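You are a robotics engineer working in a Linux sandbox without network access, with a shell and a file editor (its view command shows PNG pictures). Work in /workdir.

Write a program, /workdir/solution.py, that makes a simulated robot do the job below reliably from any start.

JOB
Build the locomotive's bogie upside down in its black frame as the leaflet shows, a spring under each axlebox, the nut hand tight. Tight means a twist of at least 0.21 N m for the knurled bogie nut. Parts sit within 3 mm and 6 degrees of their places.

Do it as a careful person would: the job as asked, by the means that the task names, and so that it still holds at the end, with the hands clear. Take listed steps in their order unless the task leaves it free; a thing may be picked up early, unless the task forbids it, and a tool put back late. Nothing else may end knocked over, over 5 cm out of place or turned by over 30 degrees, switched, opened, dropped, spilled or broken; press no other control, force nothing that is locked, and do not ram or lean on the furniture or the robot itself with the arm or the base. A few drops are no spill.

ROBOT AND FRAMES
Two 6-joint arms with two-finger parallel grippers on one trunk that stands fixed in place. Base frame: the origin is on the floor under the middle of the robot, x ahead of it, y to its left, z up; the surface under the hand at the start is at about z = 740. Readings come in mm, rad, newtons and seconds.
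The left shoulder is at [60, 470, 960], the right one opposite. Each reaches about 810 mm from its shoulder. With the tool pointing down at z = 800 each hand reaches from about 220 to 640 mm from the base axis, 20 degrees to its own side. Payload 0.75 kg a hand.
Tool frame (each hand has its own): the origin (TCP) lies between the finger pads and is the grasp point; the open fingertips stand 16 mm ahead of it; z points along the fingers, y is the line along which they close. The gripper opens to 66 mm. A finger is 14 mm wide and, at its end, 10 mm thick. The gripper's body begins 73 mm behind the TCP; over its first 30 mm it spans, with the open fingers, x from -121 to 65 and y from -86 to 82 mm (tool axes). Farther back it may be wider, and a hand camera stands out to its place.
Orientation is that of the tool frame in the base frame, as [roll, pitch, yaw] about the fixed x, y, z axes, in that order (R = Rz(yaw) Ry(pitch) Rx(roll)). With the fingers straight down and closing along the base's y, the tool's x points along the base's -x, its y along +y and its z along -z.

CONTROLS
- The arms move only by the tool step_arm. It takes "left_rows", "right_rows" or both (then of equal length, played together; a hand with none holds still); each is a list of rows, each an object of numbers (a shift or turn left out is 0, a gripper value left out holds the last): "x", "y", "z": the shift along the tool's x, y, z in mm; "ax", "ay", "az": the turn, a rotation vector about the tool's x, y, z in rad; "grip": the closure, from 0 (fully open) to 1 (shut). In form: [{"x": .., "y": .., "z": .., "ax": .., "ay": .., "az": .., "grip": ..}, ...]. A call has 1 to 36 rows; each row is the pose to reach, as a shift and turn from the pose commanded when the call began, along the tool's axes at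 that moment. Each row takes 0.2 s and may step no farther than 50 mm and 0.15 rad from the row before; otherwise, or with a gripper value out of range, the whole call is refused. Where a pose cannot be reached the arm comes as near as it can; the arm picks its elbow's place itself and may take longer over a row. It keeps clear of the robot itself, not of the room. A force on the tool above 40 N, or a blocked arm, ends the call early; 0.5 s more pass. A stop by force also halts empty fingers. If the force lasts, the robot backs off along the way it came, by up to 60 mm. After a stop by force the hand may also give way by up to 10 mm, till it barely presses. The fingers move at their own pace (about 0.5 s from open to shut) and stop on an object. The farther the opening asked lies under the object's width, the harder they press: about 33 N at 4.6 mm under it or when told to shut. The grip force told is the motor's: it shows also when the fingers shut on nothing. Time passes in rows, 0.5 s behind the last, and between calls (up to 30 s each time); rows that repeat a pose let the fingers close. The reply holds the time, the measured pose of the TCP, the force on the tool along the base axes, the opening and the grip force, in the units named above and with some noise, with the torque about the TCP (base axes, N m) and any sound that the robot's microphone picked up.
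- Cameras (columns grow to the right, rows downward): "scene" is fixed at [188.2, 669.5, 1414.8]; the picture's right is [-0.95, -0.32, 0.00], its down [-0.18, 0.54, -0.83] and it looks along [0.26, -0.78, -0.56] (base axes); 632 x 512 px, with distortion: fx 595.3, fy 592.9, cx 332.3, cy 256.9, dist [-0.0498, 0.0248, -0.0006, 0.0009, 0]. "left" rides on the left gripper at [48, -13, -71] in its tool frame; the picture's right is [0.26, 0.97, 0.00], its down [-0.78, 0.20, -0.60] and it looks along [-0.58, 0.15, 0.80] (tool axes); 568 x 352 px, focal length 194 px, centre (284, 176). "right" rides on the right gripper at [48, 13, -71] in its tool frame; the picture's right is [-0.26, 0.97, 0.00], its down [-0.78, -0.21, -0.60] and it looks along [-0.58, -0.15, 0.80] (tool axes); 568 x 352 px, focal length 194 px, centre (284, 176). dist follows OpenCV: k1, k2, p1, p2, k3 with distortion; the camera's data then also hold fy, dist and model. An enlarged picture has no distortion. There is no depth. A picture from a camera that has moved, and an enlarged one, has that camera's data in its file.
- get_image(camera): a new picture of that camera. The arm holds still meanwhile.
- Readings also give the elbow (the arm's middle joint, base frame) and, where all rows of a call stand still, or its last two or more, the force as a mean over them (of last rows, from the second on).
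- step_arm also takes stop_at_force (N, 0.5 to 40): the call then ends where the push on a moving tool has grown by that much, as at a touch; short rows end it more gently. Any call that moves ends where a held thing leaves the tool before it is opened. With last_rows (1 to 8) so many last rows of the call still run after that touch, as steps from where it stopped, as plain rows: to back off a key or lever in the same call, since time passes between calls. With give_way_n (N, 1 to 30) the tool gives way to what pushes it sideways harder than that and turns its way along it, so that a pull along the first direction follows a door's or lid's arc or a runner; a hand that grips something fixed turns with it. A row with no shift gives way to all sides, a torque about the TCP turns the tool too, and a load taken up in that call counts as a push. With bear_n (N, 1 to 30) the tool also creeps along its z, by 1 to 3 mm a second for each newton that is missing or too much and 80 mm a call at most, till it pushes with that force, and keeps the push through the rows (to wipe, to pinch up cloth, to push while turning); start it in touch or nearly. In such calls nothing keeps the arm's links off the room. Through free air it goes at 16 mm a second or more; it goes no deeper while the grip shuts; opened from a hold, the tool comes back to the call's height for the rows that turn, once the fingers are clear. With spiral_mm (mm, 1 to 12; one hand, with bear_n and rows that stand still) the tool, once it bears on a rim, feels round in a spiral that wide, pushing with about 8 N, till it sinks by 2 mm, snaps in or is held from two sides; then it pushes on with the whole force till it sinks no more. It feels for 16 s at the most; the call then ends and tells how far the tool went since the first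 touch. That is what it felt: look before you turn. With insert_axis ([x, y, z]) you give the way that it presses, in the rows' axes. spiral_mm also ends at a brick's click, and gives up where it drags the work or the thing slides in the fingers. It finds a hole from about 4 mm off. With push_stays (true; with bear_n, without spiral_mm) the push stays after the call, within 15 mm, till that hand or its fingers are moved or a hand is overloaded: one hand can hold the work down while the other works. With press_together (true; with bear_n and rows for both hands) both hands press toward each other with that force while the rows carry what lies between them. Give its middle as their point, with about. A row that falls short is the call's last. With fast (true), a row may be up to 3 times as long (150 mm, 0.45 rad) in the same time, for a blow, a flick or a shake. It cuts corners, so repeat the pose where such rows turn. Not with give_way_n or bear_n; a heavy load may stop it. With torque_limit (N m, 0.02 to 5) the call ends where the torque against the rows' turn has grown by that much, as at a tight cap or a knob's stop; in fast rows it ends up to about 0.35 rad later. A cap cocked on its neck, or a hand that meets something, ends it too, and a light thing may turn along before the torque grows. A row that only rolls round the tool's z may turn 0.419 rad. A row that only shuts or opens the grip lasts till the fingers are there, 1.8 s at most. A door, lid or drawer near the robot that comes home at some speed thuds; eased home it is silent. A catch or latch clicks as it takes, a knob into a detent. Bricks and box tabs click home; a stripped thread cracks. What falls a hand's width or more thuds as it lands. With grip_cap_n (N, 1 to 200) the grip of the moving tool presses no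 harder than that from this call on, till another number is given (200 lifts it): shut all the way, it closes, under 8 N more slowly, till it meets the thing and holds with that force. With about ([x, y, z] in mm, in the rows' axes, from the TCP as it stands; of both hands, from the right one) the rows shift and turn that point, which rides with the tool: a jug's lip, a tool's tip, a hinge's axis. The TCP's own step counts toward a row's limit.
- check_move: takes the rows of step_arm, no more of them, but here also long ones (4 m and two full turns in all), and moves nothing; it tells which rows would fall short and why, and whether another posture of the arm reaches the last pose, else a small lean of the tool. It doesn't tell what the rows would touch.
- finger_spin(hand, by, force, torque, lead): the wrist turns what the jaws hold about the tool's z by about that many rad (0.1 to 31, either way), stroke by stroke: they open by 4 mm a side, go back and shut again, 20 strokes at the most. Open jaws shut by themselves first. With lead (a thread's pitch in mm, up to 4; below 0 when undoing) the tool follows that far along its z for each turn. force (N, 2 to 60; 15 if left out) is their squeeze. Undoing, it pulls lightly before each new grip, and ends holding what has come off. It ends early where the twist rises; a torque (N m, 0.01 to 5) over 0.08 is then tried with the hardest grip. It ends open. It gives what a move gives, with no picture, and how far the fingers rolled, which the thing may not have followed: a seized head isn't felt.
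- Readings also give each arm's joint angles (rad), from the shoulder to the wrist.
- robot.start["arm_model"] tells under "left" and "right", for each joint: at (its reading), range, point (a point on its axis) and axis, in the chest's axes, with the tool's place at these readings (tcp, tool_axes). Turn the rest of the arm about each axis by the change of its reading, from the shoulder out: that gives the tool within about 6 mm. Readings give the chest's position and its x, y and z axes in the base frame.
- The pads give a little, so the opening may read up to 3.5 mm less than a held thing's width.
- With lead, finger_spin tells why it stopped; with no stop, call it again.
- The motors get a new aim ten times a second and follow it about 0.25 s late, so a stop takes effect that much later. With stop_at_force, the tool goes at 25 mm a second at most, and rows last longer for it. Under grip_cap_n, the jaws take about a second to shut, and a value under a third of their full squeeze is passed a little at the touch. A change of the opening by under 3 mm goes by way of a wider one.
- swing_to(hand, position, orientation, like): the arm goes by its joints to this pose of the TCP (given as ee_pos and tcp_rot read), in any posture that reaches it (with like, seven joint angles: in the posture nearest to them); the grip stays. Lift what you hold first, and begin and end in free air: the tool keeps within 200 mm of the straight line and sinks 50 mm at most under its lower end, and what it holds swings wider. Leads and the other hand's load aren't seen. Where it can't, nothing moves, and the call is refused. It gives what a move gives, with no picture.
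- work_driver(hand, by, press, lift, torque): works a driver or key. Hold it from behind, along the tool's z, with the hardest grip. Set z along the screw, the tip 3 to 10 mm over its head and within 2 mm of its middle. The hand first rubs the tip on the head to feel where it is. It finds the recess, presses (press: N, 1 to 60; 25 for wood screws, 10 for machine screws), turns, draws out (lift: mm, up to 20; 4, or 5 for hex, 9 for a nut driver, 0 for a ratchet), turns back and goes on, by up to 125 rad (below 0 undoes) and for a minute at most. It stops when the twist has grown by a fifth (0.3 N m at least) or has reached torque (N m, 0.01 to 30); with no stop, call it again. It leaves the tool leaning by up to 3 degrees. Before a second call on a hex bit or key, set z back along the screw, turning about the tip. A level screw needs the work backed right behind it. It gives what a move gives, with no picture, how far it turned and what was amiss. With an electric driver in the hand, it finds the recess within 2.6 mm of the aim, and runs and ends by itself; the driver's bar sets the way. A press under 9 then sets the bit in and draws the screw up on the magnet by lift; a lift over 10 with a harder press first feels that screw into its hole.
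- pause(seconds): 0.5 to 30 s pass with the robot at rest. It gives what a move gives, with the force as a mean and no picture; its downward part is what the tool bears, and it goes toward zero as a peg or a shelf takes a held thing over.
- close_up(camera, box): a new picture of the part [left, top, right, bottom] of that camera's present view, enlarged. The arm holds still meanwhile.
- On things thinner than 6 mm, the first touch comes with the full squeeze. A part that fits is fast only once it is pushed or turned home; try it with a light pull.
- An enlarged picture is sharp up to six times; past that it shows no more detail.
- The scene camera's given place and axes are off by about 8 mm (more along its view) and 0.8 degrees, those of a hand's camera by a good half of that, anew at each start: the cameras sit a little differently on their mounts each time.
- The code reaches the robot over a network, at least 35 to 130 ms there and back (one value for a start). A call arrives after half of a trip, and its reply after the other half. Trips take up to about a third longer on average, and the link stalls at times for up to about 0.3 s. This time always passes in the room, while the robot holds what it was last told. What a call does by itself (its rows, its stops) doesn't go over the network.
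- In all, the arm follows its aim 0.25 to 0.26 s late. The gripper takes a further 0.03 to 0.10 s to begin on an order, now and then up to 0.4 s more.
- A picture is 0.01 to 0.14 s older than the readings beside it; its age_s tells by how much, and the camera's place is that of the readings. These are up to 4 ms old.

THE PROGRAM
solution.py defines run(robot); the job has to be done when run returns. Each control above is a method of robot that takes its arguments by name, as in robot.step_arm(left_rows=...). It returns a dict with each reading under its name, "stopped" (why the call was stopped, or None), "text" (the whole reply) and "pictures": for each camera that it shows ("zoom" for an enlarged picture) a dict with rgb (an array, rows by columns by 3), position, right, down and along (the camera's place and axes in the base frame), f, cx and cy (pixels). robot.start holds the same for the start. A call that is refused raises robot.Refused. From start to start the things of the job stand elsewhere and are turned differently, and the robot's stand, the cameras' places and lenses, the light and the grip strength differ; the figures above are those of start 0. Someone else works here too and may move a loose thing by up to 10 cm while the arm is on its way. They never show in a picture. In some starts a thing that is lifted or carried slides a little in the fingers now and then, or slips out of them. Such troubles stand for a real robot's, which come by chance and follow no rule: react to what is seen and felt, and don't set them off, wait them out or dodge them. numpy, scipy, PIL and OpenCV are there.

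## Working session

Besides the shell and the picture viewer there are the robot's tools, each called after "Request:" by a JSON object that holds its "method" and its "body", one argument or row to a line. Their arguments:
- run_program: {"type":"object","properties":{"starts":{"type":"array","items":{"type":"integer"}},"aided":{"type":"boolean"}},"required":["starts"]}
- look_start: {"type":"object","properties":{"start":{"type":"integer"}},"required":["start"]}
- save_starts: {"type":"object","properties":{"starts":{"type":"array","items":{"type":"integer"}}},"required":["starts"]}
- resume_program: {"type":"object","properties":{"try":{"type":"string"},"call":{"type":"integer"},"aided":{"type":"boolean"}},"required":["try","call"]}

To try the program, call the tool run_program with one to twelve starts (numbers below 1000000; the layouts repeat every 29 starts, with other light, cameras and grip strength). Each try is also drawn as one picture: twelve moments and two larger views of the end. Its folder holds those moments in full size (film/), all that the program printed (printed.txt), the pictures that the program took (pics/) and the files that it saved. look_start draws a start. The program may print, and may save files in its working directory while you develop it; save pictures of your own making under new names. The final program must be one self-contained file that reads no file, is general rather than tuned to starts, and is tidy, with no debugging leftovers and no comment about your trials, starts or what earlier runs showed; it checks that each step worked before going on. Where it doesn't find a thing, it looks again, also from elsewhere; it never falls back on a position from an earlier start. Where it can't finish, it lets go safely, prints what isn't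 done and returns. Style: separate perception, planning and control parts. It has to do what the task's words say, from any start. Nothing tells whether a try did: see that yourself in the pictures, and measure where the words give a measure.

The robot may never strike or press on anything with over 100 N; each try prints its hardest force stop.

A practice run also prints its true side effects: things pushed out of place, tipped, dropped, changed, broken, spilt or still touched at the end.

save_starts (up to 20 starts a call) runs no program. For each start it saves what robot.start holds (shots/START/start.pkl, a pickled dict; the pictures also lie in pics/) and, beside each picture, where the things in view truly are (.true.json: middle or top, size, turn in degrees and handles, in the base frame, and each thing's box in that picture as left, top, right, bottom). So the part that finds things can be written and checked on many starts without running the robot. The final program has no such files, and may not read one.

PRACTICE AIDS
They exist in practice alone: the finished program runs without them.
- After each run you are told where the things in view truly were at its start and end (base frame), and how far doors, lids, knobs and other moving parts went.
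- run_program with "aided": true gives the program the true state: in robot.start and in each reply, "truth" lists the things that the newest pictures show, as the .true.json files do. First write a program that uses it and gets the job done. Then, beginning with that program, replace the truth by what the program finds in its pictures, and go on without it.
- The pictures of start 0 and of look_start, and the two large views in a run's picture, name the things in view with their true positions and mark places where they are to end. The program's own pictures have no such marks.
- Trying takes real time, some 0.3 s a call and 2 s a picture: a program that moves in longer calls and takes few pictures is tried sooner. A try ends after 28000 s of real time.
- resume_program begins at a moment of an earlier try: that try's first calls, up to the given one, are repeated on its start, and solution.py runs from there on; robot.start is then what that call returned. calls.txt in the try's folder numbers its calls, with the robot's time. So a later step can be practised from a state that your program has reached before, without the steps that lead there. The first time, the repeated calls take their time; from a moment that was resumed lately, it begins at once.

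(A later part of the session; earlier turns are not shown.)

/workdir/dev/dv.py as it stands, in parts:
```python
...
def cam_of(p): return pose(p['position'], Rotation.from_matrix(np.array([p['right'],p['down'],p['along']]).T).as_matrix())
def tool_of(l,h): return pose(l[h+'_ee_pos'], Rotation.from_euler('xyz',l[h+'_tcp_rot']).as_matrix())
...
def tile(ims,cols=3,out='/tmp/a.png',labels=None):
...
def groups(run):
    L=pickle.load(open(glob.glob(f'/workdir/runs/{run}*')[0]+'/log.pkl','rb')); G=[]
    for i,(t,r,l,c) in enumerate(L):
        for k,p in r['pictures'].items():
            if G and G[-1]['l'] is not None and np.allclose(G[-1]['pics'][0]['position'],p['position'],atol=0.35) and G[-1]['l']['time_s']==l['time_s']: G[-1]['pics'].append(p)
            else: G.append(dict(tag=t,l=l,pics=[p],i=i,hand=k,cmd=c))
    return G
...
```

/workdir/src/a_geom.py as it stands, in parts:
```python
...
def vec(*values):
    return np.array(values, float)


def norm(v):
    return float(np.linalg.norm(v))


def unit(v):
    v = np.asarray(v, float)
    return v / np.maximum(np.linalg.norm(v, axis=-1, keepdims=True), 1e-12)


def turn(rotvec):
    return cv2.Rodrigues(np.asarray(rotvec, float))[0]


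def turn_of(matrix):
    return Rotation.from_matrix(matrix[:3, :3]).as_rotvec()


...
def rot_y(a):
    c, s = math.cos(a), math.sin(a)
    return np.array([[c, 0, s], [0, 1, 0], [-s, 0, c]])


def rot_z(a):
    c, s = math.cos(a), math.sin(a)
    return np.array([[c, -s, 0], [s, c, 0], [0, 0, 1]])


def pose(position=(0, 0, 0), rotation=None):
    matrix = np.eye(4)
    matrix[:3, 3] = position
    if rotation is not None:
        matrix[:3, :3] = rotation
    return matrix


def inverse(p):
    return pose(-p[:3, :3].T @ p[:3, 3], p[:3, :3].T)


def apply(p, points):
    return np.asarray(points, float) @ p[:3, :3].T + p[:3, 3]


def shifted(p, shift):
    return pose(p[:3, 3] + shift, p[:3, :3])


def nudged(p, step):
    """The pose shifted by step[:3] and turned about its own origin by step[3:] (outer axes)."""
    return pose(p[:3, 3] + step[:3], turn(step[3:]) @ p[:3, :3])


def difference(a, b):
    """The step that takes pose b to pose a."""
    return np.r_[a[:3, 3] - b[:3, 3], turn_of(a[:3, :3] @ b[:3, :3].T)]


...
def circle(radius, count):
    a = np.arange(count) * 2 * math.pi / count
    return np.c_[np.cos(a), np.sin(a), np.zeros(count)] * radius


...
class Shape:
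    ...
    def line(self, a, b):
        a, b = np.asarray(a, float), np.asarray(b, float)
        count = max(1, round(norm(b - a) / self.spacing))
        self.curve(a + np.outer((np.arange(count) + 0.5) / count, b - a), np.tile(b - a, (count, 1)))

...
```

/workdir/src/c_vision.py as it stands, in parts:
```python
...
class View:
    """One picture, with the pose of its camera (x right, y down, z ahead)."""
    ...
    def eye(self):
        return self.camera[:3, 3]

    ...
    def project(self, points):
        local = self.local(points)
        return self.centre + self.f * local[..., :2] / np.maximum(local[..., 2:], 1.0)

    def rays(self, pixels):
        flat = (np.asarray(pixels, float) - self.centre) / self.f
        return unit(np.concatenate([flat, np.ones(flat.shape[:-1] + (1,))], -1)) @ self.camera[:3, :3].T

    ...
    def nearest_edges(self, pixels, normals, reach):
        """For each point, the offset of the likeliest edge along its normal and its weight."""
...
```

View /tmp/a.png

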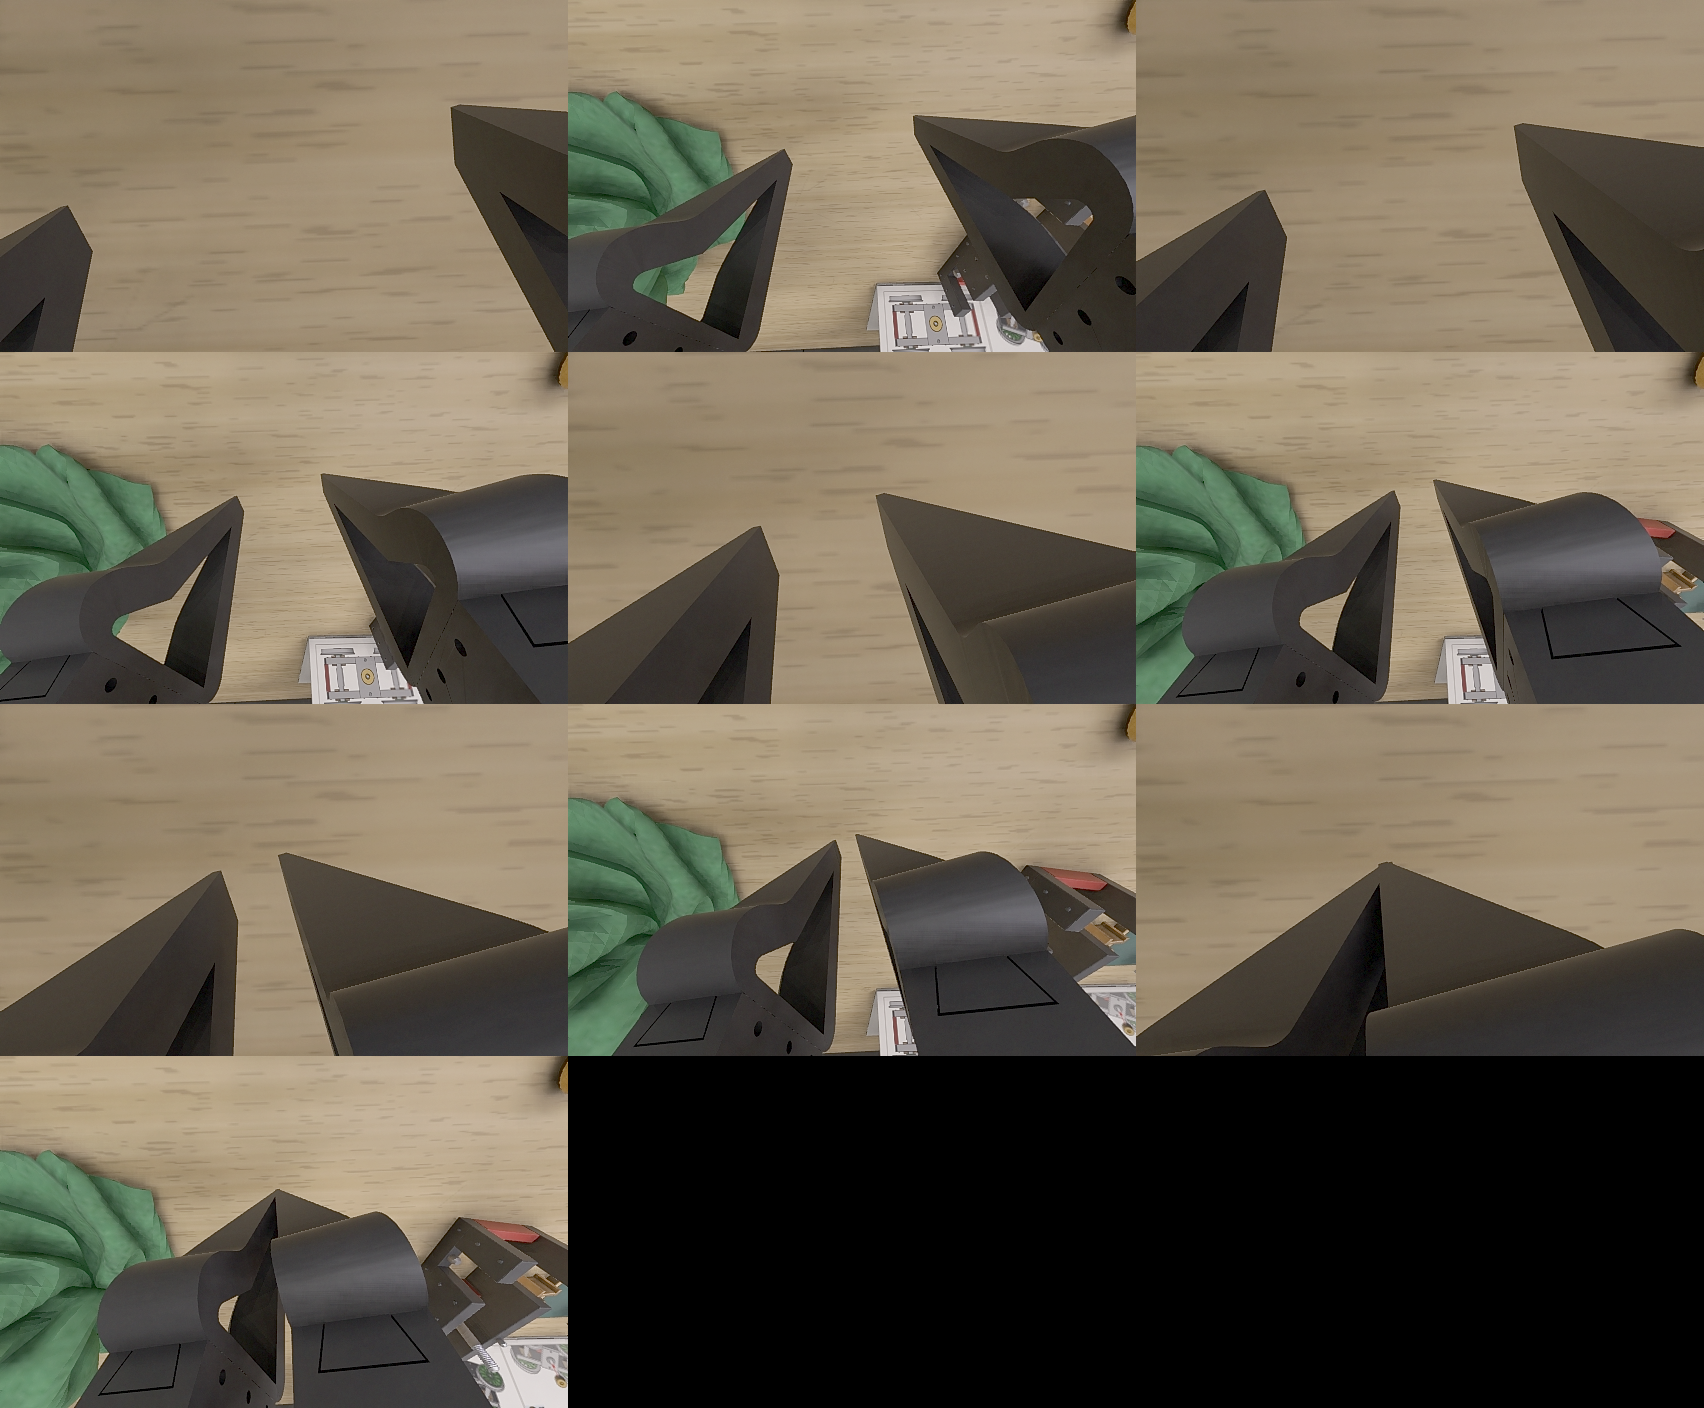

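```bash
cd /workdir; cat > /tmp/f.py <<'E'
exec(open('/workdir/dev/m_parts.py').read())
G=[g for g in groups('007') if g['tag']=='tip']
g=G[0]; p=g['pics'][1]
M=inverse(tool_of(g['l'],'right'))@cam_of(p); print(M)
ims=[cv2.resize(np.clip(255*(G[k]['pics'][1]['rgb']/255.)**0.5,0,255).astype(np.uint8),None,fx=3,fy=3,interpolation=cv2.INTER_CUBIC)[300:] for k in (0,2)]
for im in ims:
    for u in range(0,568,20): cv2.line(im,(u*3+1,0),(u*3+1,8),(255,0,0)); cv2.putText(im,str(u),(u*3-8,20),0,0.35,(255,0,0))
    for v in range(100,352,20): cv2.line(im,(0,v*3+1-300),(8,v*3+1-300),(255,0,0)); cv2.putText(im,str(v),(10,v*3+5-300),0,0.35,(255,0,0))
tile(ims,1)
E
python3 /tmp/f.py
```

```text
[[ -0.26  -0.78  -0.58  47.26]
 [  0.97  -0.21  -0.15  12.61]
 [  0.    -0.6    0.8  -71.78]
 [  0.     0.     0.     1.  ]]
```

View /tmp/a.png

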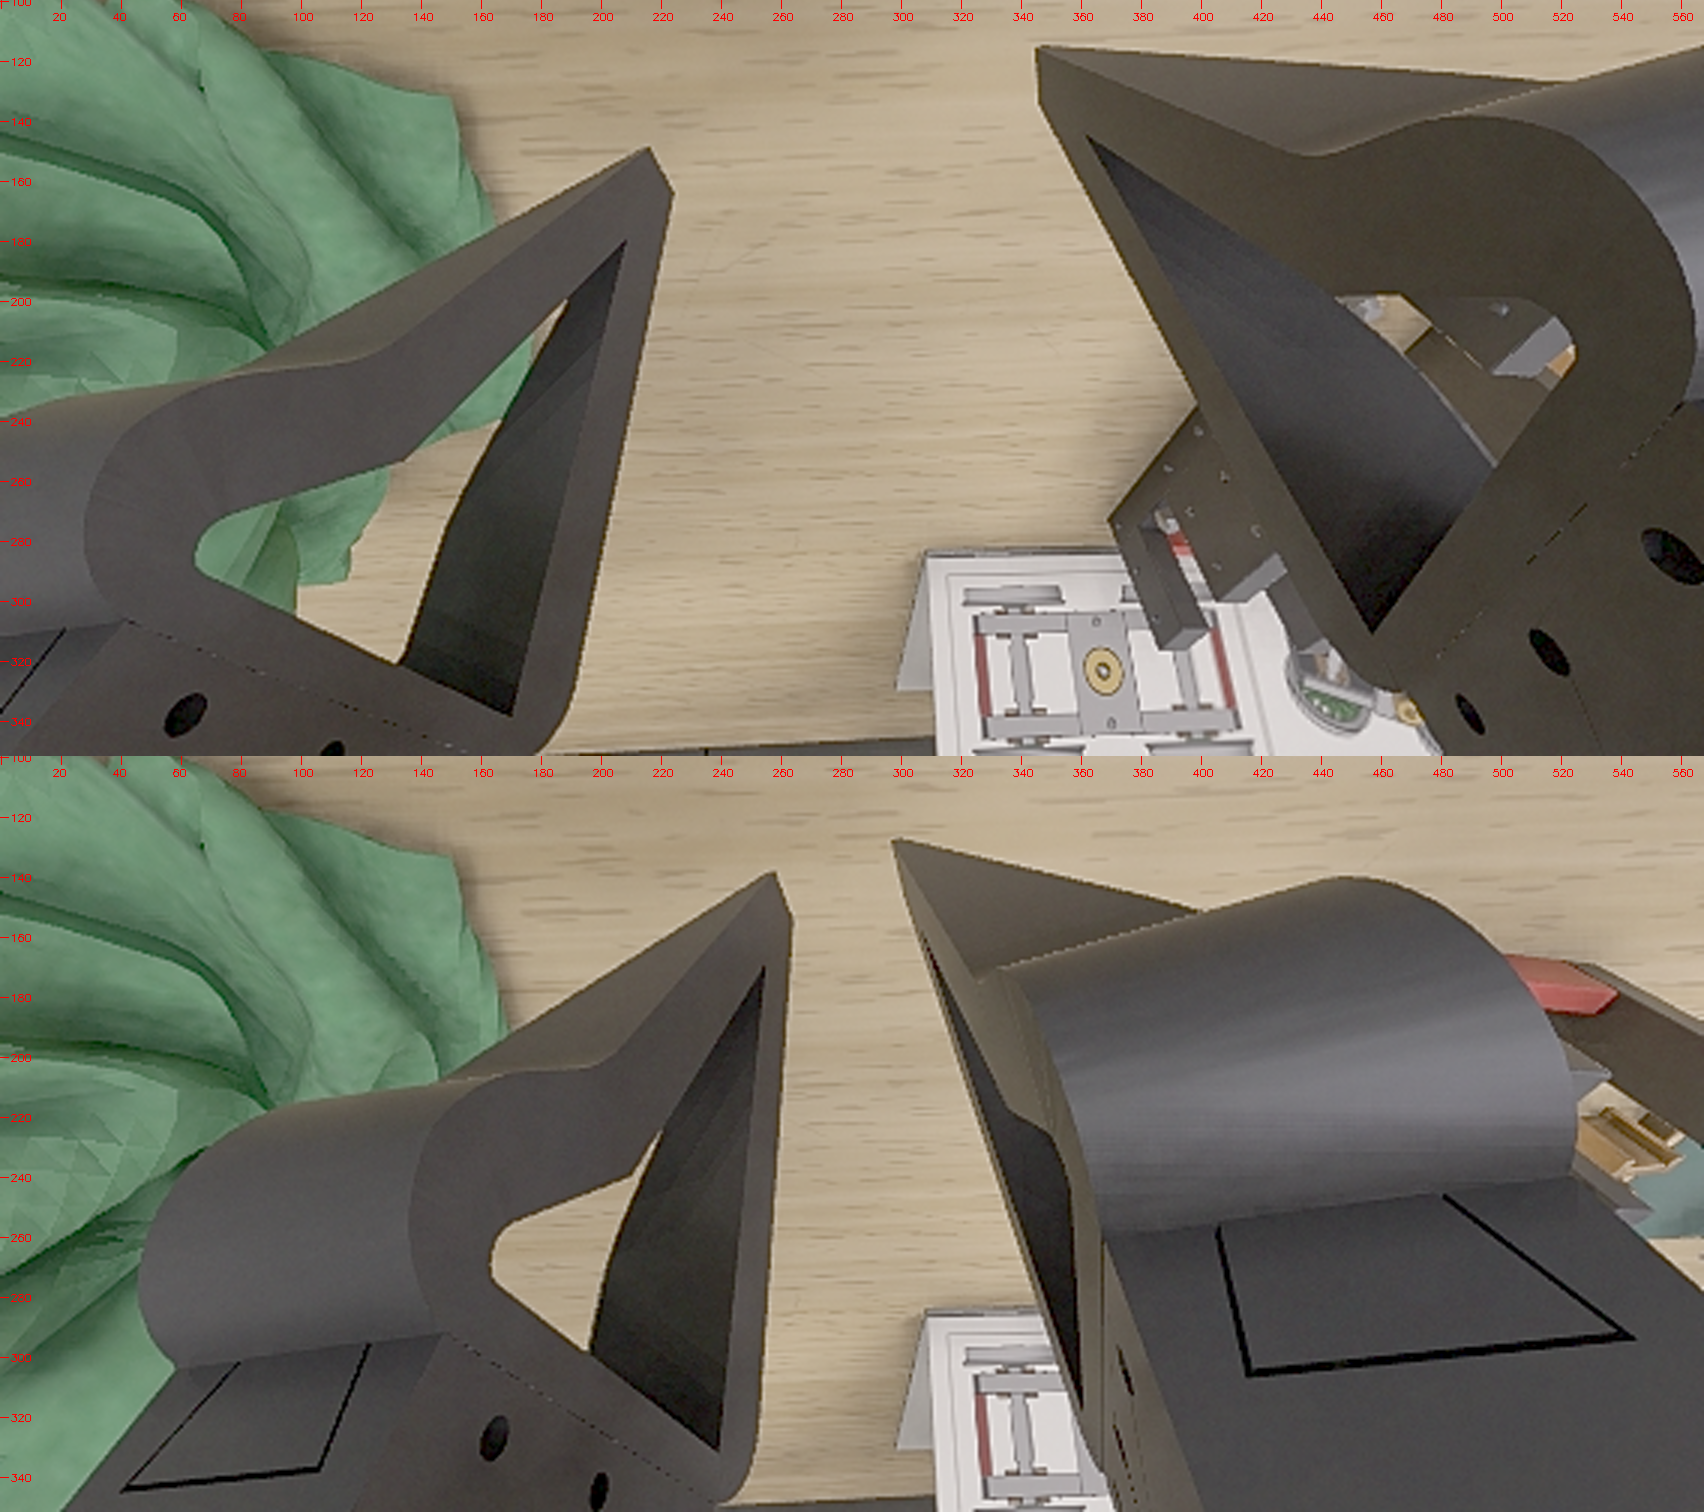

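```bash
cd /workdir; cat > /tmp/f.py <<'E'
exec(open('/workdir/dev/m_parts.py').read())
G=[g for g in groups('007') if g['tag']=='tip']
g=G[0]; p=g['pics'][1]
M=inverse(tool_of(g['l'],'right'))@cam_of(p)
for M2 in (pose((47.7,13.05,-73.8),turn(np.radians([-0.23,-0.45,0.03]))@M[:3,:3]),pose((47.7,13.05,-73.8),M[:3,:3]@turn(np.radians([-0.23,-0.45,0.03])))):
  v=View(p,M2)
  def bp(X,Y,y,off=0):
    r=v.rays(vec((X-1)/3,(Y-off+300-1)/3)); return v.eye+r*(y-v.eye[1])/r[1]
  for n,a,b in [('tip+',(650,148),(1037,46)),('tip-',(674,194),(1039,103)),('edge-',(578,680),(1350,660)),('kink',(375,355),(1315,155)),('b1',(200,385),(1470,116)),('b2',(110,450),(1600,150)),('b3',(84,530),(1697,330)),('b4',(127,618),(1683,403)),('apex',(626,240),(1086,134)),('ckink',(405,460),(1330,295)),('c2',(195,560),(1576,350)),('c3',(512,715),(1372,632))]:
    print(n,bp(*a,-33),bp(*b,33))
E
python3 /tmp/f.py
```

```text
tip+ [  8.39 -33.    15.51] [ 9.63 33.   14.56]
tip- [ -1.34 -33.    15.25] [-0.95 33.   16.2 ]
edge- [-16.14 -33.   -53.6 ] [ -4.88  33.   -60.47]
kink [ 22.39 -33.   -42.36] [ 26.3   33.   -46.86]
b1 [ 29.65 -33.   -50.76] [ 32.27  33.   -53.99]
b2 [ 30.32 -33.   -55.57] [ 33.25  33.   -58.24]
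b3 [ 28.29 -33.   -58.9 ] [ 29.79  33.   -62.54]
b4 [ 23.59 -33.   -61.32] [ 27.48  33.   -63.35]
apex [  4.11 -33.    -5.03] [ 6.47 33.   -8.28]
ckink [ 14.88 -33.   -47.1 ] [ 19.25  33.   -50.43]
c2 [ 22.81 -33.   -58.08] [ 26.62  33.   -60.61]
c3 [ -8.26 -33.   -58.22] [  0.39  33.   -60.55]
tip+ [ 10.04 -33.    13.07] [ 7.76 33.   20.33]
tip- [  0.58 -33.    12.79] [-3.63 33.   22.46]
edge- [-15.12 -33.   -53.97] [ -5.94  33.   -59.69]
kink [ 23.02 -33.   -43.02] [ 25.93  33.   -45.99]
b1 [ 30.11 -33.   -51.32] [ 32.06  33.   -53.4 ]
b2 [ 30.73 -33.   -56.08] [ 33.07  33.   -57.76]
b3 [ 28.69 -33.   -59.37] [ 29.57  33.   -62.11]
b4 [ 24.   -33.   -61.75] [ 27.23  33.   -62.91]
apex [  5.57 -33.    -6.66] [ 4.81 33.   -4.72]
ckink [ 15.54 -33.   -47.67] [ 18.72  33.   -49.59]
c2 [ 23.26 -33.   -58.54] [ 26.35  33.   -60.11]
c3 [ -7.46 -33.   -58.55] [ -0.51  33.   -59.82]
```

```bash
cd /workdir; cat > /tmp/f.py <<'E'
exec(open('/workdir/dev/m_parts.py').read())
G=[g for g in groups('007') if g['tag']=='tip'][:4]
g=G[0]; p=g['pics'][1]
M=inverse(tool_of(g['l'],'right'))@cam_of(p)
M0=pose((47.7,13.05,-73.8),turn(np.radians([-0.23,-0.45,0.03]))@M[:3,:3])
P=np.array([-1.1,9,1.5,0.0, -9,2, 23,2, 23,28, 0,0,0,0,0,0],float)
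def lines(P):
    x0,x1,t,y0,xa,ya,xb,yb,xc,yc=P[:10]
    A,B,C=vec(x0,y0,16),vec(x1,y0,16),vec(x1,t+y0,16)
    return [(A,B,0.15,0.85,8),(A,vec(xa,ya,-40),0.03,0.8,40),(C,vec(xc,yc,-40),0.03,0.6,40),(B,C,.3,.7,2),(B,vec(xb,yb,-40),0.1,0.9,20)]
def px(P,v,gap):
    v.camera=nudged(M0,P[10:]*[1,1,1,.001,.001,.001]); out=[];nn=[]
    for s in (1,-1):
        for a,b,t0,t1,n in lines(P):
            pts=(a+np.outer(np.linspace(t0,t1,n),b-a)+[0,gap/2,0])*[1,s,1]; q=v.project(pts); d=unit(q[-1]-q[0]); out.append(q); nn.append(np.tile([-d[1],d[0]],(n,1)))
    return np.vstack(out),np.vstack(nn)
V=[(View(p,M0),66*(1-gr)) for g,gr in zip(G,(0,.35,.7,.85)) for p in g['pics']]
for reach in (20,14,10,8,6,4,3,3,3):
    obs=[]
    for v,gap in V:
        q,n=px(P,v,gap); r=max(2,int(reach*v.f/580)); off,w=v.nearest_edges(q,n,r); w=w*((q>5)&(q<v.size-5)).all(1); obs.append((q+n*off[:,None],n,w))
    def res(P): return np.concatenate([((px(P,v,gap)[0]-o[0])*o[1]).sum(1)*o[2] for (v,gap),o in zip(V,obs)]+[P[10:]/[1,1,1,1,1,1]*[.3,.3,.1,.5,.5,.5]])
    r=least_squares(res,P,loss='cauchy',f_scale=reach/6); P=r.x
    print(P,np.median(abs(r.fun)))
ims=[]
for v,gap in V[:6]:
    im=np.clip(255*(v.rgb/255.)**0.6,0,255).astype(np.uint8)
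    for u,w in px(P,v,gap)[0]: cv2.circle(im,(int(u*8),int(w*8)),6,(0,255,0),-1,cv2.LINE_AA,3)
    ims.append(im)
tile(ims,3)
E
python3 /tmp/f.py
```

```text
[ -1.39   8.97   0.93   0.06 -18.39   4.66  22.05   2.4   19.42  27.53  -0.     0.03  -0.14  -3.11  -0.22   2.13] 0.16409658856659348
[ -1.3    8.86   1.47   0.04 -20.75   5.42  21.81   2.57  19.84  26.76   0.     0.27  -0.14  -1.62   0.14   4.42] 0.12479138203445483
[ -1.23   8.84   1.64   0.02 -21.07   5.55  21.74   2.64  19.88  26.78   0.     0.45  -0.07  -0.1    0.21   5.43] 0.1065374238347909
[ -1.2    8.83   1.72   0.01 -21.18   5.6   21.71   2.66  19.88  26.83   0.     0.52  -0.03   0.56   0.22   5.69] 0.10227567179907024
[ -1.19   8.83   1.74   0.   -21.24   5.63  21.68   2.68  19.85  26.93  -0.     0.56  -0.01   0.99   0.2    5.78] 0.09735989477981279
[ -1.18   8.83   1.77  -0.   -21.3    5.65  21.64   2.69  19.82  27.01  -0.     0.58   0.02   1.3    0.16   5.72] 0.09227779166892272
[ -1.18   8.83   1.78  -0.01 -21.31   5.66  21.62   2.7   19.8   27.06   0.     0.59   0.04   1.45   0.14   5.66] 0.08816393299320446
[ -1.18   8.83   1.79  -0.01 -21.33   5.67  21.61   2.7   19.8   27.08  -0.     0.6    0.04   1.53   0.14   5.68] 0.08737570545913616
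[ -1.18   8.83   1.79  -0.01 -21.33   5.67  21.61   2.7   19.8   27.09  -0.     0.6    0.04   1.54   0.14   5.68] 0.08859729880645245
```

View /tmp/a.png

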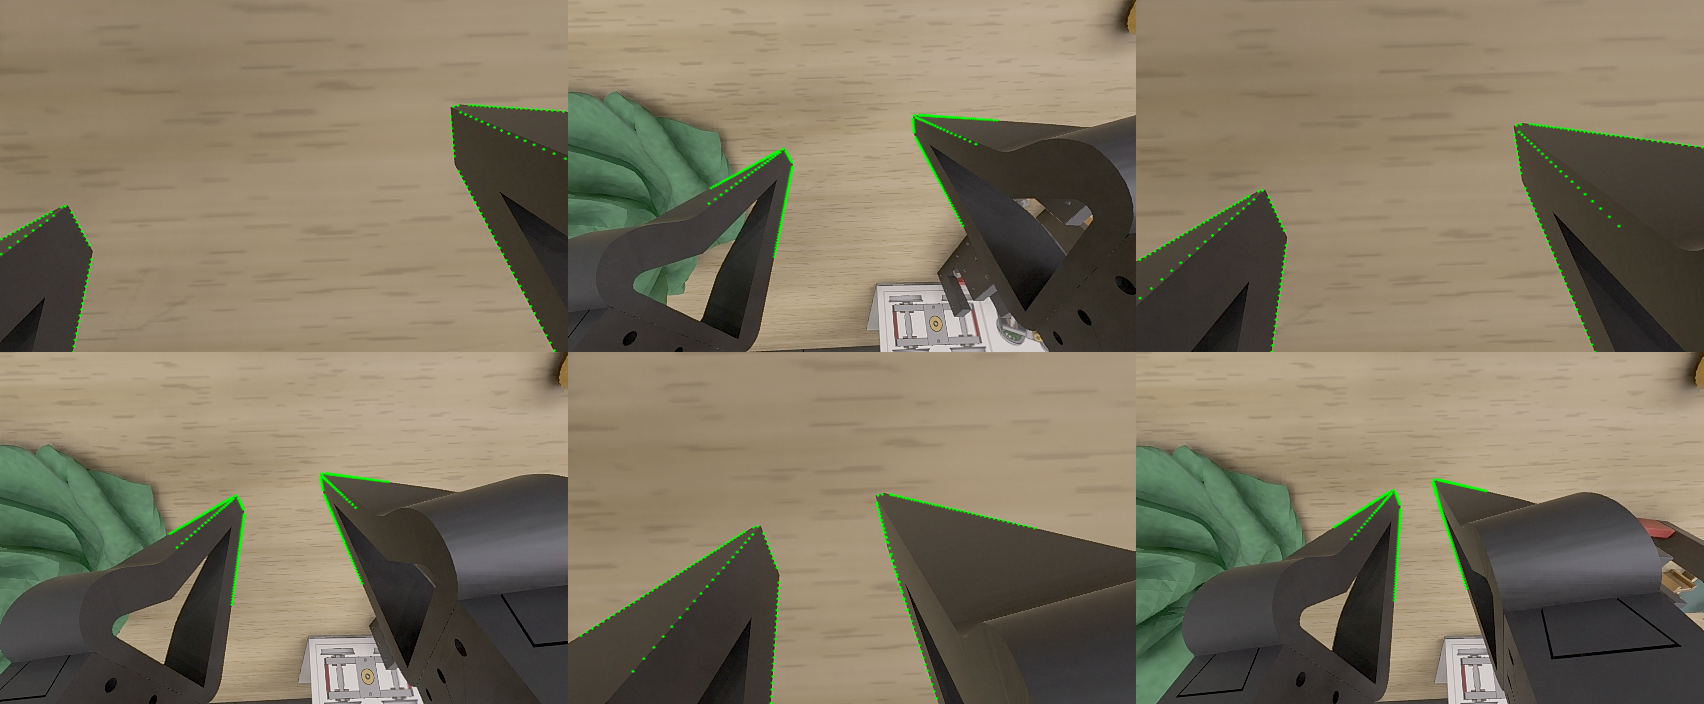

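```bash
cd /workdir
python3 - <<'E'
exec(open('dev/m_parts.py').read())
np.set_printoptions(precision=4)
for s in (0,1,5,9,13):
    S=pickle.load(open(f'shots/{s}/start.pkl','rb'))
    if s==0: print(S.keys()); print(S['arm_model']['right']); print(S['right_joint angles'],S['right_ee_pos'],S['right_tcp_rot'])
    print(S['chest position'],[ (np.array(j['point']).round(1)) for j in S['arm_model']['right']['joints'][:2]] if 'joints' in S['arm_model']['right'] else '')
    for h in ('left','right'):
        M=inverse(tool_of(S,h))@cam_of(S['pictures'][h]); print(h,M[:3,3],turn_of(M))
G=groups('007'); a,b=G[0]['pics']; print({k:v for k,v in a.items() if k!='rgb'}); print({k:v for k,v in b.items() if k!='rgb'})
E
```

```text
dict_keys(['stopped', 'text', 'time_s', 'left_ee_pos', 'left_tcp_rot', 'left_force', 'left_torque', 'left_finger_gap', 'left_grip_force', 'left_joint angles', 'left_elbow', 'right_ee_pos', 'right_tcp_rot', 'right_force', 'right_torque', 'right_finger_gap', 'right_grip_force', 'right_joint angles', 'right_elbow', 'chest position', 'chest axes', 'pictures', 'arm_model'])
{'at': [0.72466, 0.19199, 0.0, 1.51372, -0.00035, 1.45211, 0.72065], 'range': [[-3.05433, 3.05433], [-1.81514, 1.22173], [0.0, 0.0], [0.03491, 3.10669], [-3.05433, 3.05433], [-1.8326, 2.19911], [-3.05433, 3.05433]], 'point': [[60.0, -470.0, -48.1], [60.0, -470.0, 0.0], [60.0, -470.0, 0.0], [146.6, -393.3, 283.1], [295.0, -261.9, 256.2], [369.2, -196.2, 242.7], [368.0, -197.4, 138.0]], 'axis': [[0.0, 0.0, 1.0], [-0.6629, 0.7487, 0.0], [0.0, 0.0, 0.0], [-0.6629, 0.7487, 0.0], [0.7419, 0.6568, -0.1346], [-0.6629, 0.7487, -0.0004], [-0.0119, -0.0111, -0.9999]], 'slides': [False, False, False, False, False, False, False], 'tcp': [366.9, -198.5, 43.0], 'tool_axes': [[-0.9999, -0.0033, 0.0111], [-0.0034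, 0.9999, -0.011], [-0.0111, -0.0111, -0.9999]]}
[0.724, 0.192, 0.0, 1.513, 0.0, 1.452, 0.721] [366.7, -198.4, 1003.1] [-3.131, -0.01, -3.138]
[-0.0, 0.0, 960.1] 
left [ 48.1602 -12.4522 -70.671 ] [-0.5439 -0.4164  1.2648]
right [ 47.0709  12.6071 -71.7704] [-0.4465 -0.5809  1.7593]
[0.0, -0.0, 959.9] 
left [ 47.8294 -11.9857 -70.6877] [-0.5425 -0.4197  1.2644]
right [ 47.7319  11.9851 -71.723 ] [-0.4483 -0.5839  1.7581]
[-0.1, 0.1, 960.0] 
left [ 48.2548 -13.2692 -70.484 ] [-0.5442 -0.4178  1.2642]
right [ 48.3985  13.2334 -71.7275] [-0.4474 -0.5803  1.7606]
[0.1, -0.1, 960.0] 
left [ 47.6542 -12.4753 -70.23  ] [-0.5445 -0.4196  1.2638]
right [ 47.7817  12.2599 -71.6753] [-0.4488 -0.5826  1.7587]
[0.1, -0.1, 959.8] 
left [ 48.2969 -13.1109 -70.3577] [-0.5438 -0.4185  1.2621]
right [ 48.0145  13.4471 -71.8944] [-0.4472 -0.5835  1.759 ]
{'position': array([ 331.1, -422.2,  870.9]), 'right': array([-0.0444,  0.999 , -0.0025]), 'down': array([0.806 , 0.0372, 0.5908]), 'along': array([ 0.5903,  0.0243, -0.8069]), 'f': 580.1, 'cx': 269.1, 'cy': 286.4, 'age_s': 0.098}
{'position': array([ 331.1, -422.2,  870.9]), 'right': array([-0.0444,  0.999 , -0.0025]), 'down': array([0.806 , 0.0372, 0.5907]), 'along': array([ 0.5903,  0.0243, -0.8069]), 'f': 194.5, 'cx': 284.0, 'cy': 176.0, 'age_s': 0.111}
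```

```bash
cd /workdir; cat > src/e_kin.py <<'E'

# ======================================================================================
# Planning: the arm's kinematics
# ======================================================================================

UPPER_ARM, FOREARM, HAND = vec(60.0, 0.0, 300.0), 300.0, 199.7
JOINT_LOW = vec(-2.9, -1.55, 0.50, -2.4, 0.28, -2.9)
JOINT_HIGH = vec(2.9, 1.19, 2.75, 2.4, 2.12, 2.9)


def pointing(yaw=0.0, lean=0.0, bearing=0.0):
    """Tool axes with the fingers down, turned by yaw, their tips swung out by lean toward bearing."""
    return turn(lean * vec(math.sin(bearing), -math.cos(bearing), 0)) @ rot_z(yaw) @ np.diag([-1.0, 1.0, -1.0])


class Chain:
    """The six joints of one arm, from the shoulder out."""

    def __init__(self, shoulder):
        self.shoulder = np.asarray(shoulder, float)

    def tool(self, q):
        upper = rot_z(q[0]) @ rot_y(q[1])
        fore = upper @ rot_y(q[2])
        hand = fore @ rot_z(q[3]) @ rot_y(q[4]) @ rot_z(q[5])
        return pose(self.shoulder + upper @ UPPER_ARM + FOREARM * fore[:, 2] + HAND * hand[:, 2], hand)

    def joints(self, tools):
        """The elbow-up joint angles for one tool pose or a stack of them."""
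        x, y, z = np.moveaxis(tools[..., :3, 3] - HAND * tools[..., :3, 2] - self.shoulder, -1, 0)
        upper, crank = norm(UPPER_ARM), math.atan2(UPPER_ARM[0], UPPER_ARM[2])
        bend = np.arccos(np.clip((x * x + y * y + z * z - upper ** 2 - FOREARM ** 2) / (2 * upper * FOREARM), -1, 1))
        waist = np.arctan2(y, x)
        rise = np.arctan2(np.hypot(x, y), z) - np.arctan2(FOREARM * np.sin(bend), upper + FOREARM * np.cos(bend))
        cw, sw, cp, sp = np.cos(waist), np.sin(waist), np.cos(rise + bend), np.sin(rise + bend)
        fore = np.stack([np.stack(axis, -1) for axis in ((cw * cp, sw * cp, -sp), (-sw, cw, 0 * sw),
                                                         (cw * sp, sw * sp, cp))], -2)
        m = fore @ tools[..., :3, :3]
        return np.stack([waist, rise - crank, bend + crank, np.arctan2(m[..., 1, 2], m[..., 0, 2]),
                         np.arccos(np.clip(m[..., 2, 2], -1, 1)), np.arctan2(m[..., 2, 1], -m[..., 2, 0])], -1)

    def slack(self, tools):
        """How far the joints stay from their limits (below zero: out of reach)."""
        q = self.joints(tools)
        return np.minimum(q - JOINT_LOW, JOINT_HIGH - q).min(-1)

    def bearing(self, point):
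        return math.atan2(point[1] - self.shoulder[1], point[0] - self.shoulder[0])

    def within_reach(self, tool):
        """The pose drawn in toward the shoulder as far as the elbow needs."""
        inward = -rot_z(self.bearing(tool[:3, 3]))[:, 0]
        for _ in range(60):
            if self.joints(tool)[2] > JOINT_LOW[2]:
                break
            tool = shifted(tool, 2 * inward)
        return tool

    def sweep(self, a, b):
        """Tool poses from a to b with all joints turning evenly, never sagging under the line."""
        qa, qb = self.joints(a), self.joints(b)
        count = 1 + int(max(norm(b[:3, 3] - a[:3, 3]) / 12, np.abs(qb - qa).max() / 0.06))
        tools = []
        for share in np.arange(1, count + 1) / count:
            tool = self.tool(qa + share * (qb - qa))
            level = shifted(tool, EZ * (a[2, 3] + share * (b[2, 3] - a[2, 3]) - tool[2, 3]))
            tools.append(level if self.slack(level) > -0.05 else tool)
        return tools


def line(a, b, step=6.0):
    """Poses along the straight way from a to b."""
    way = difference(b, a)
    count = 1 + int(max(norm(way[:3]) / step, norm(way[3:]) / 0.05))
    return [nudged(a, way * k / count) for k in range(1, count + 1)]
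E
cat > src/g_arm.py <<'E'

# ======================================================================================
# Control: one arm, its gripper and its camera
# ======================================================================================

OPENING = 66.0
ROW_TIME, MOST_ROWS = 0.2, 36
BRISK, STEADY, GENTLE = 170.0, 70.0, 25.0


class Trouble(Exception):
    """A step did not go as planned."""


def camera_pose(picture):
    axes = np.array([picture["right"], picture["down"], picture["along"]]).T
    return pose(picture["position"], Rotation.from_matrix(axes).as_matrix())


class Arm:
    """Moves one tool through true poses, making up for the joints' offsets and friction."""

    def __init__(self, robot, side):
        self.robot, self.side = robot, side
        start = robot.start
        self.chain = Chain(vec(*start["chest position"]) + start["arm_model"][side]["point"][1])
        self.offsets, self.trim = np.zeros(6), np.zeros(6)
        self.take(start)
        self.aim = self.chain.tool(self.read)
        self.nominal_mount = inverse(self.aim) @ camera_pose(start["pictures"][side])
        self.mount = self.nominal_mount
        self.sag, self.play = np.zeros(6), vec(3.0, 14.0, 7.5, 8.0, 6.0, 8.0) / 1000
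        self.heading, self.turned_at = np.zeros(6), np.tile(self.read, (6, 1))
        self.picture_size = vec(*start["pictures"][side]["rgb"].shape[1::-1])
        self.lens = {key: start["pictures"][side][key] for key in ("f", "cx", "cy")}
        self.load = None

    def take(self, reply):
        axes = Rotation.from_euler("xyz", reply[self.side + "_tcp_rot"]).as_matrix()
        self.read = self.chain.joints(pose(reply[self.side + "_ee_pos"], axes))
        self.gap = reply[self.side + "_finger_gap"]
        self.reply = reply

    @property
    def tool(self):
        return self.chain.tool(self.read + self.trim + self.offsets)

    # ---- moving ----

    def play_rows(self, aims, grip=None, **options):
        """Send the aims, in as many calls as it takes."""
        for first in range(0, len(aims), MOST_ROWS):
            batch, back, rows = aims[first:first + MOST_ROWS], inverse(self.aim), []
            for aim in batch:
                step = back @ aim
                rows.append(dict(zip(("x", "y", "z", "ax", "ay", "az"), map(float, np.r_[step[:3, 3], turn_of(step)]))))
                if grip is not None:
                    rows[-1]["grip"] = float(grip)
            self.take(self.robot.step_arm(**{self.side + "_rows": rows}, **options))
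            self.aim = batch[-1]
            log("rows", self.side, len(rows), self.reply["stopped"], self.tool[:3, 3], self.gap)  # DEV
            short = [key for key in self.reply if "out of reach" in key]
            if self.reply["stopped"] or short:
                self.lose_aim()
                raise Trouble(self.reply["stopped"] or short[0])

    def lose_aim(self):
        self.aim, self.heading = self.chain.tool(self.read), np.zeros(6)

    def follow(self, tools, speed=STEADY, learn=True):
        """Go through the poses; each joint's aim leads it by the friction in its direction."""
        bias = self.trim + self.offsets
        path = np.vstack([self.read, self.chain.joints(np.array(tools)) - bias])
        here = [self.chain.tool(q) for q in path]
        steps = [difference(b, a) for a, b in zip(here, here[1:])]
        times = [max(norm(s[:3]) / speed, norm(s[3:]) / min(0.55, speed / 200), 1e-6) for s in steps]
        clock = np.r_[0, np.cumsum(times)]
        count = math.ceil(clock[-1] / ROW_TIME)
        moments = np.arange(1, count + 1) / count * clock[-1]
        if speed > GENTLE and count > 1:
            moments = np.r_[moments[0] / 3, moments[:-1], moments[-1] - moments[0] / 4, moments[-1]]
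        heading, last, aims = self.heading.copy(), path[0].copy(), []
        aim, moved = self.chain.joints(self.aim), np.zeros(6, bool)
        for moment in moments:
            q = np.array([np.interp(moment, clock, column) for column in path.T])
            going = np.abs(q - last) > vec(0.3, 0.3, 0.4, 0.6, 0.6, 2.0) / 1000
            heading[going], last[going] = np.sign(q - last)[going], q[going]
            moved |= going
            aim = np.where(moved, q + self.sag + heading * self.play, aim)
            aims.append(self.chain.tool(aim))
        self.play_rows(aims + aims[-1:])
        if learn:
            self.learn_friction(aim - self.read, heading, moved)
        self.heading = heading
        return difference(tools[-1], self.tool)

    def learn_friction(self, lag, heading, moved):
        for j in np.flatnonzero(moved):
            if heading[j] == -self.heading[j] and np.abs(self.read - self.turned_at[j]).max() < 0.12:
                seen = (heading[j] * (lag[j] - self.sag[j]) + self.play[j]) / 2
                self.play[j] = np.clip(0.3 * self.play[j] + 0.7 * seen, 0.001, 0.03)
            self.sag[j], self.turned_at[j] = lag[j] - heading[j] * self.play[j], self.read

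    def settle(self, goal, within=0.35, tries=5):
        """Creep up to the pose in free air; tells what is still missing."""
        miss = difference(goal, self.tool)
        for _ in range(tries):
            if max(norm(miss[:2]), abs(miss[2]) / 2, norm(miss[3:]) * 50) < within:
                break
            miss = self.follow(line(self.tool, goal), GENTLE)
        return miss

    def open_to(self, gap):
        self.play_rows([self.aim] * 2, grip=np.clip(1 - gap / OPENING, 0, 1))

    # ---- looking ----

    def camera_at(self, tool):
        return tool @ self.mount

    def look(self, around=None, magnification=6.0):
        """A picture; if points are given, enlarged to hold them, by magnification at the most."""
        if around is None:
            picture = self.robot.get_image(camera=self.side)["pictures"][self.side]
        else:
            local = apply(inverse(self.camera_at(self.tool)), np.atleast_2d(around))
            pixels = vec(self.lens["cx"], self.lens["cy"]) + self.lens["f"] * local[:, :2] / np.maximum(local[:, 2:], 20)
            pixels = np.clip(pixels, 0, self.picture_size)
            half = self.picture_size / 2 * np.clip((np.ptp(pixels, axis=0) / self.picture_size).max(), 1 / magnification, 1)
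            middle = np.clip((pixels.min(0) + pixels.max(0)) / 2, half, self.picture_size - half)
            box = [float(v) for v in np.r_[middle - half, middle + half]]
            picture = self.robot.close_up(camera=self.side, box=box)["pictures"]["zoom"]
        shown = self.chain.joints(camera_pose(picture) @ inverse(self.nominal_mount))
        self.trim = shown - self.read
        view = View(picture, self.camera_at(self.tool))
        view.joints, view.gap, view.side = shown, self.gap, self.side
        keep_view(view, picture)  # DEV
        return view
E
cat > dev/devlib.py <<'E'

import pickle
np.set_printoptions(precision=2, suppress=True, linewidth=200)
VIEWS, TAG = [], [""]
def log(*a):
    with open("log.txt", "a") as f: print(*a, file=f)
def keep_view(view, picture):
    VIEWS.append(dict(picture=picture, camera=view.camera, joints=view.joints, gap=view.gap, side=view.side, tag=TAG[0]))
def dump(name="views.pkl", **extra):
    pickle.dump(dict(views=VIEWS, **extra), open(name, "wb"))
E
cat > dev/build.py <<'E'
"""python3 dev/build.py [final | EXPERIMENT.py]"""
import glob,sys,re
arg=sys.argv[1] if len(sys.argv)>1 else None
text=''.join(open(f).read()+'\n' for f in sorted(glob.glob('/workdir/src/*.py')))
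if arg=='final':
    text=''.join(l for l in text.splitlines(True) if not l.rstrip().endswith('# DEV'))
    text=re.sub(r'\n{4,}','\n\n\n',text).rstrip()+'\n'
else:
    text+=open('/workdir/dev/devlib.py').read()
    if arg: text+='\n'+open(arg).read()
compile(text,'solution.py','exec')
open('/workdir/solution.py','w').write(text); print(len(text.splitlines()),'lines')
E
cat > /tmp/e.py <<'E'
def run(robot):
    L,R=Arm(robot,'left'),Arm(robot,'right'); rng=np.random.default_rng(0)
    def park(a):
        s=1 if a.side=='left' else -1
        a.follow(a.chain.sweep(a.tool,pose((330,s*430,1010),pointing())),BRISK)
    try:
      for a,o,s in ((L,R,1),(R,L,-1)):
        park(o)
        for x,y,z,yaw,lean,b in [(340,60,1040,0,0,0),(330,0,980,-30,15,-20),(400,180,960,-75,5,-90),(300,120,1080,20,15,-30),(430,20,950,-130,10,-40),(330,-40,940,45,10,0),(420,200,1060,-60,25,-70),(380,60,930,0,-12,0),(470,120,920,-20,25,-40)]:
            g=pose((x,s*y+(0 if s>0 else 30),z),pointing(rad(s*yaw),rad(lean),rad(s*b)))
            if a.chain.slack(g)<0: log('skip',x,y,z,a.chain.joints(g)); continue
            m=a.follow(a.chain.sweep(a.tool,g),BRISK); log('BRISK miss',m*[1,1,1,1e3,1e3,1e3])
            TAG[0]='cal'; a.look()
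            for k in range(4):
                m=a.follow(line(a.tool,g),GENTLE); log('  settle',m*[1,1,1,1e3,1e3,1e3],a.play*1e3,a.sag*1e3)
            if z<945:
                for d in ((0,0,-10),(0,0,-10),(1,0,0),(0,1,0),(0,0,-10),(-1.5,-1,0),(0,0,-10),(0,0,20)):
                    g=shifted(g,d); m=a.follow(line(a.tool,g),GENTLE); log('  step',d,m*[1,1,1,1e3,1e3,1e3])
                TAG[0]='tips'
                for t in (1,-1): a.look(apply(a.tool,[(4,t*36,12)]),4)
            TAG[0]='board'
            for P in ((495,64,770),(495,170,770),(475,-50,760),(337,-10,755),(337,130,755)):
                c=apply(inverse(a.camera_at(a.tool)),P); u,v=c[:2]/c[2]*194+[284,176]
                if z<1000 and 60<u<500 and 20<v<260 and (v<125 or 230<u<340): a.look([P],3)
    finally: dump()
E
python3 dev/build.py /tmp/e.py
```

```text
632 lines
```

Request:
{"method": "run_program", "body": {
  "starts": [0],
  "aided": true
}}

```text
start 0: the program ran to its end; ended at 182 s after 180 calls; force stops 0; side effects: none; picture: runs/008_start0/film.png
truly, at the start (base frame, mm): bogie frame middle [499.0, -334.0, 779.0], turned -14.0 degrees; bogie spring middle [357.0, 21.0, 757.0], turned 173.0 degrees; bronze axlebox middle [377.0, 73.0, 761.0], turned -30.0 degrees; bogie spring middle [283.0, 34.0, 746.0], turned -90.0 degrees; bronze axlebox middle [509.0, -159.0, 751.0], turned 3.0 degrees; bogie spring middle [385.0, 112.0, 757.0], turned -91.0 degrees; bronze axlebox middle [587.0, 23.0, 751.0], turned -115.0 degrees; bogie spring middle [283.0, 67.0, 746.0], turned -90.0 degrees; bronze axlebox middle [413.0, 204.0, 761.0], turned 25.0 degrees; wheel set middle [515.0, 220.0, 783.0], turned 138.0 degrees; wheel set middle [495.0, 64.0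, 791.0], turned -90.0 degrees; keep plate middle [475.0, -50.0, 764.0], turned 0.0 degrees; thick washer middle [337.0, -45.0, 760.0], turned -90.0 degrees; knurled bogie nut middle [322.0, -259.0, 749.0], turned 37.0 degrees; bogie parts board middle [437.0, 44.0, 766.0], turned -90.0 degrees; whistle disc middle [459.0, 343.0, 758.0], turned -90.0 degrees
truly, at the end (base frame, mm): bogie frame middle [499.0, -334.0, 779.0], turned -14.0 degrees; bogie spring middle [357.0, 21.0, 757.0], turned 173.0 degrees; bronze axlebox middle [377.0, 73.0, 761.0], turned -30.0 degrees; bogie spring middle [283.0, 34.0, 746.0], turned -90.0 degrees; bronze axlebox middle [509.0, -159.0, 751.0], turned 3.0 degrees; bogie spring middle [385.0, 112.0, 757.0], turned -91.0 degrees; bronze axlebox middle [587.0, 23.0, 751.0], turned -115.0 degrees; bogie spring middle [283.0, 67.0, 746.0], turned -90.0 degrees; bronze axlebox middle [413.0, 204.0, 761.0], turned 25.0 degrees; wheel set middle [515.0, 220.0, 783.0], turned 138.0 degrees; wheel set middle [495.0, 64.0, 791.0], turned -90.0 degrees; keep plate middle [475.0, -50.0, 764.0], turned 0.0 degrees; bogie parts board middle [437.0, 44.0, 766.0], turned -90.0 degrees; bogie leaflet middle [725.0, -184.0, 873.0], turned -93.0 degrees; whistle disc middle [459.0, 343.0, 758.0], turned -90.0 degrees; whistle bell middle [533.0, 415.0, 773.0], turned -90.0 degrees
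```

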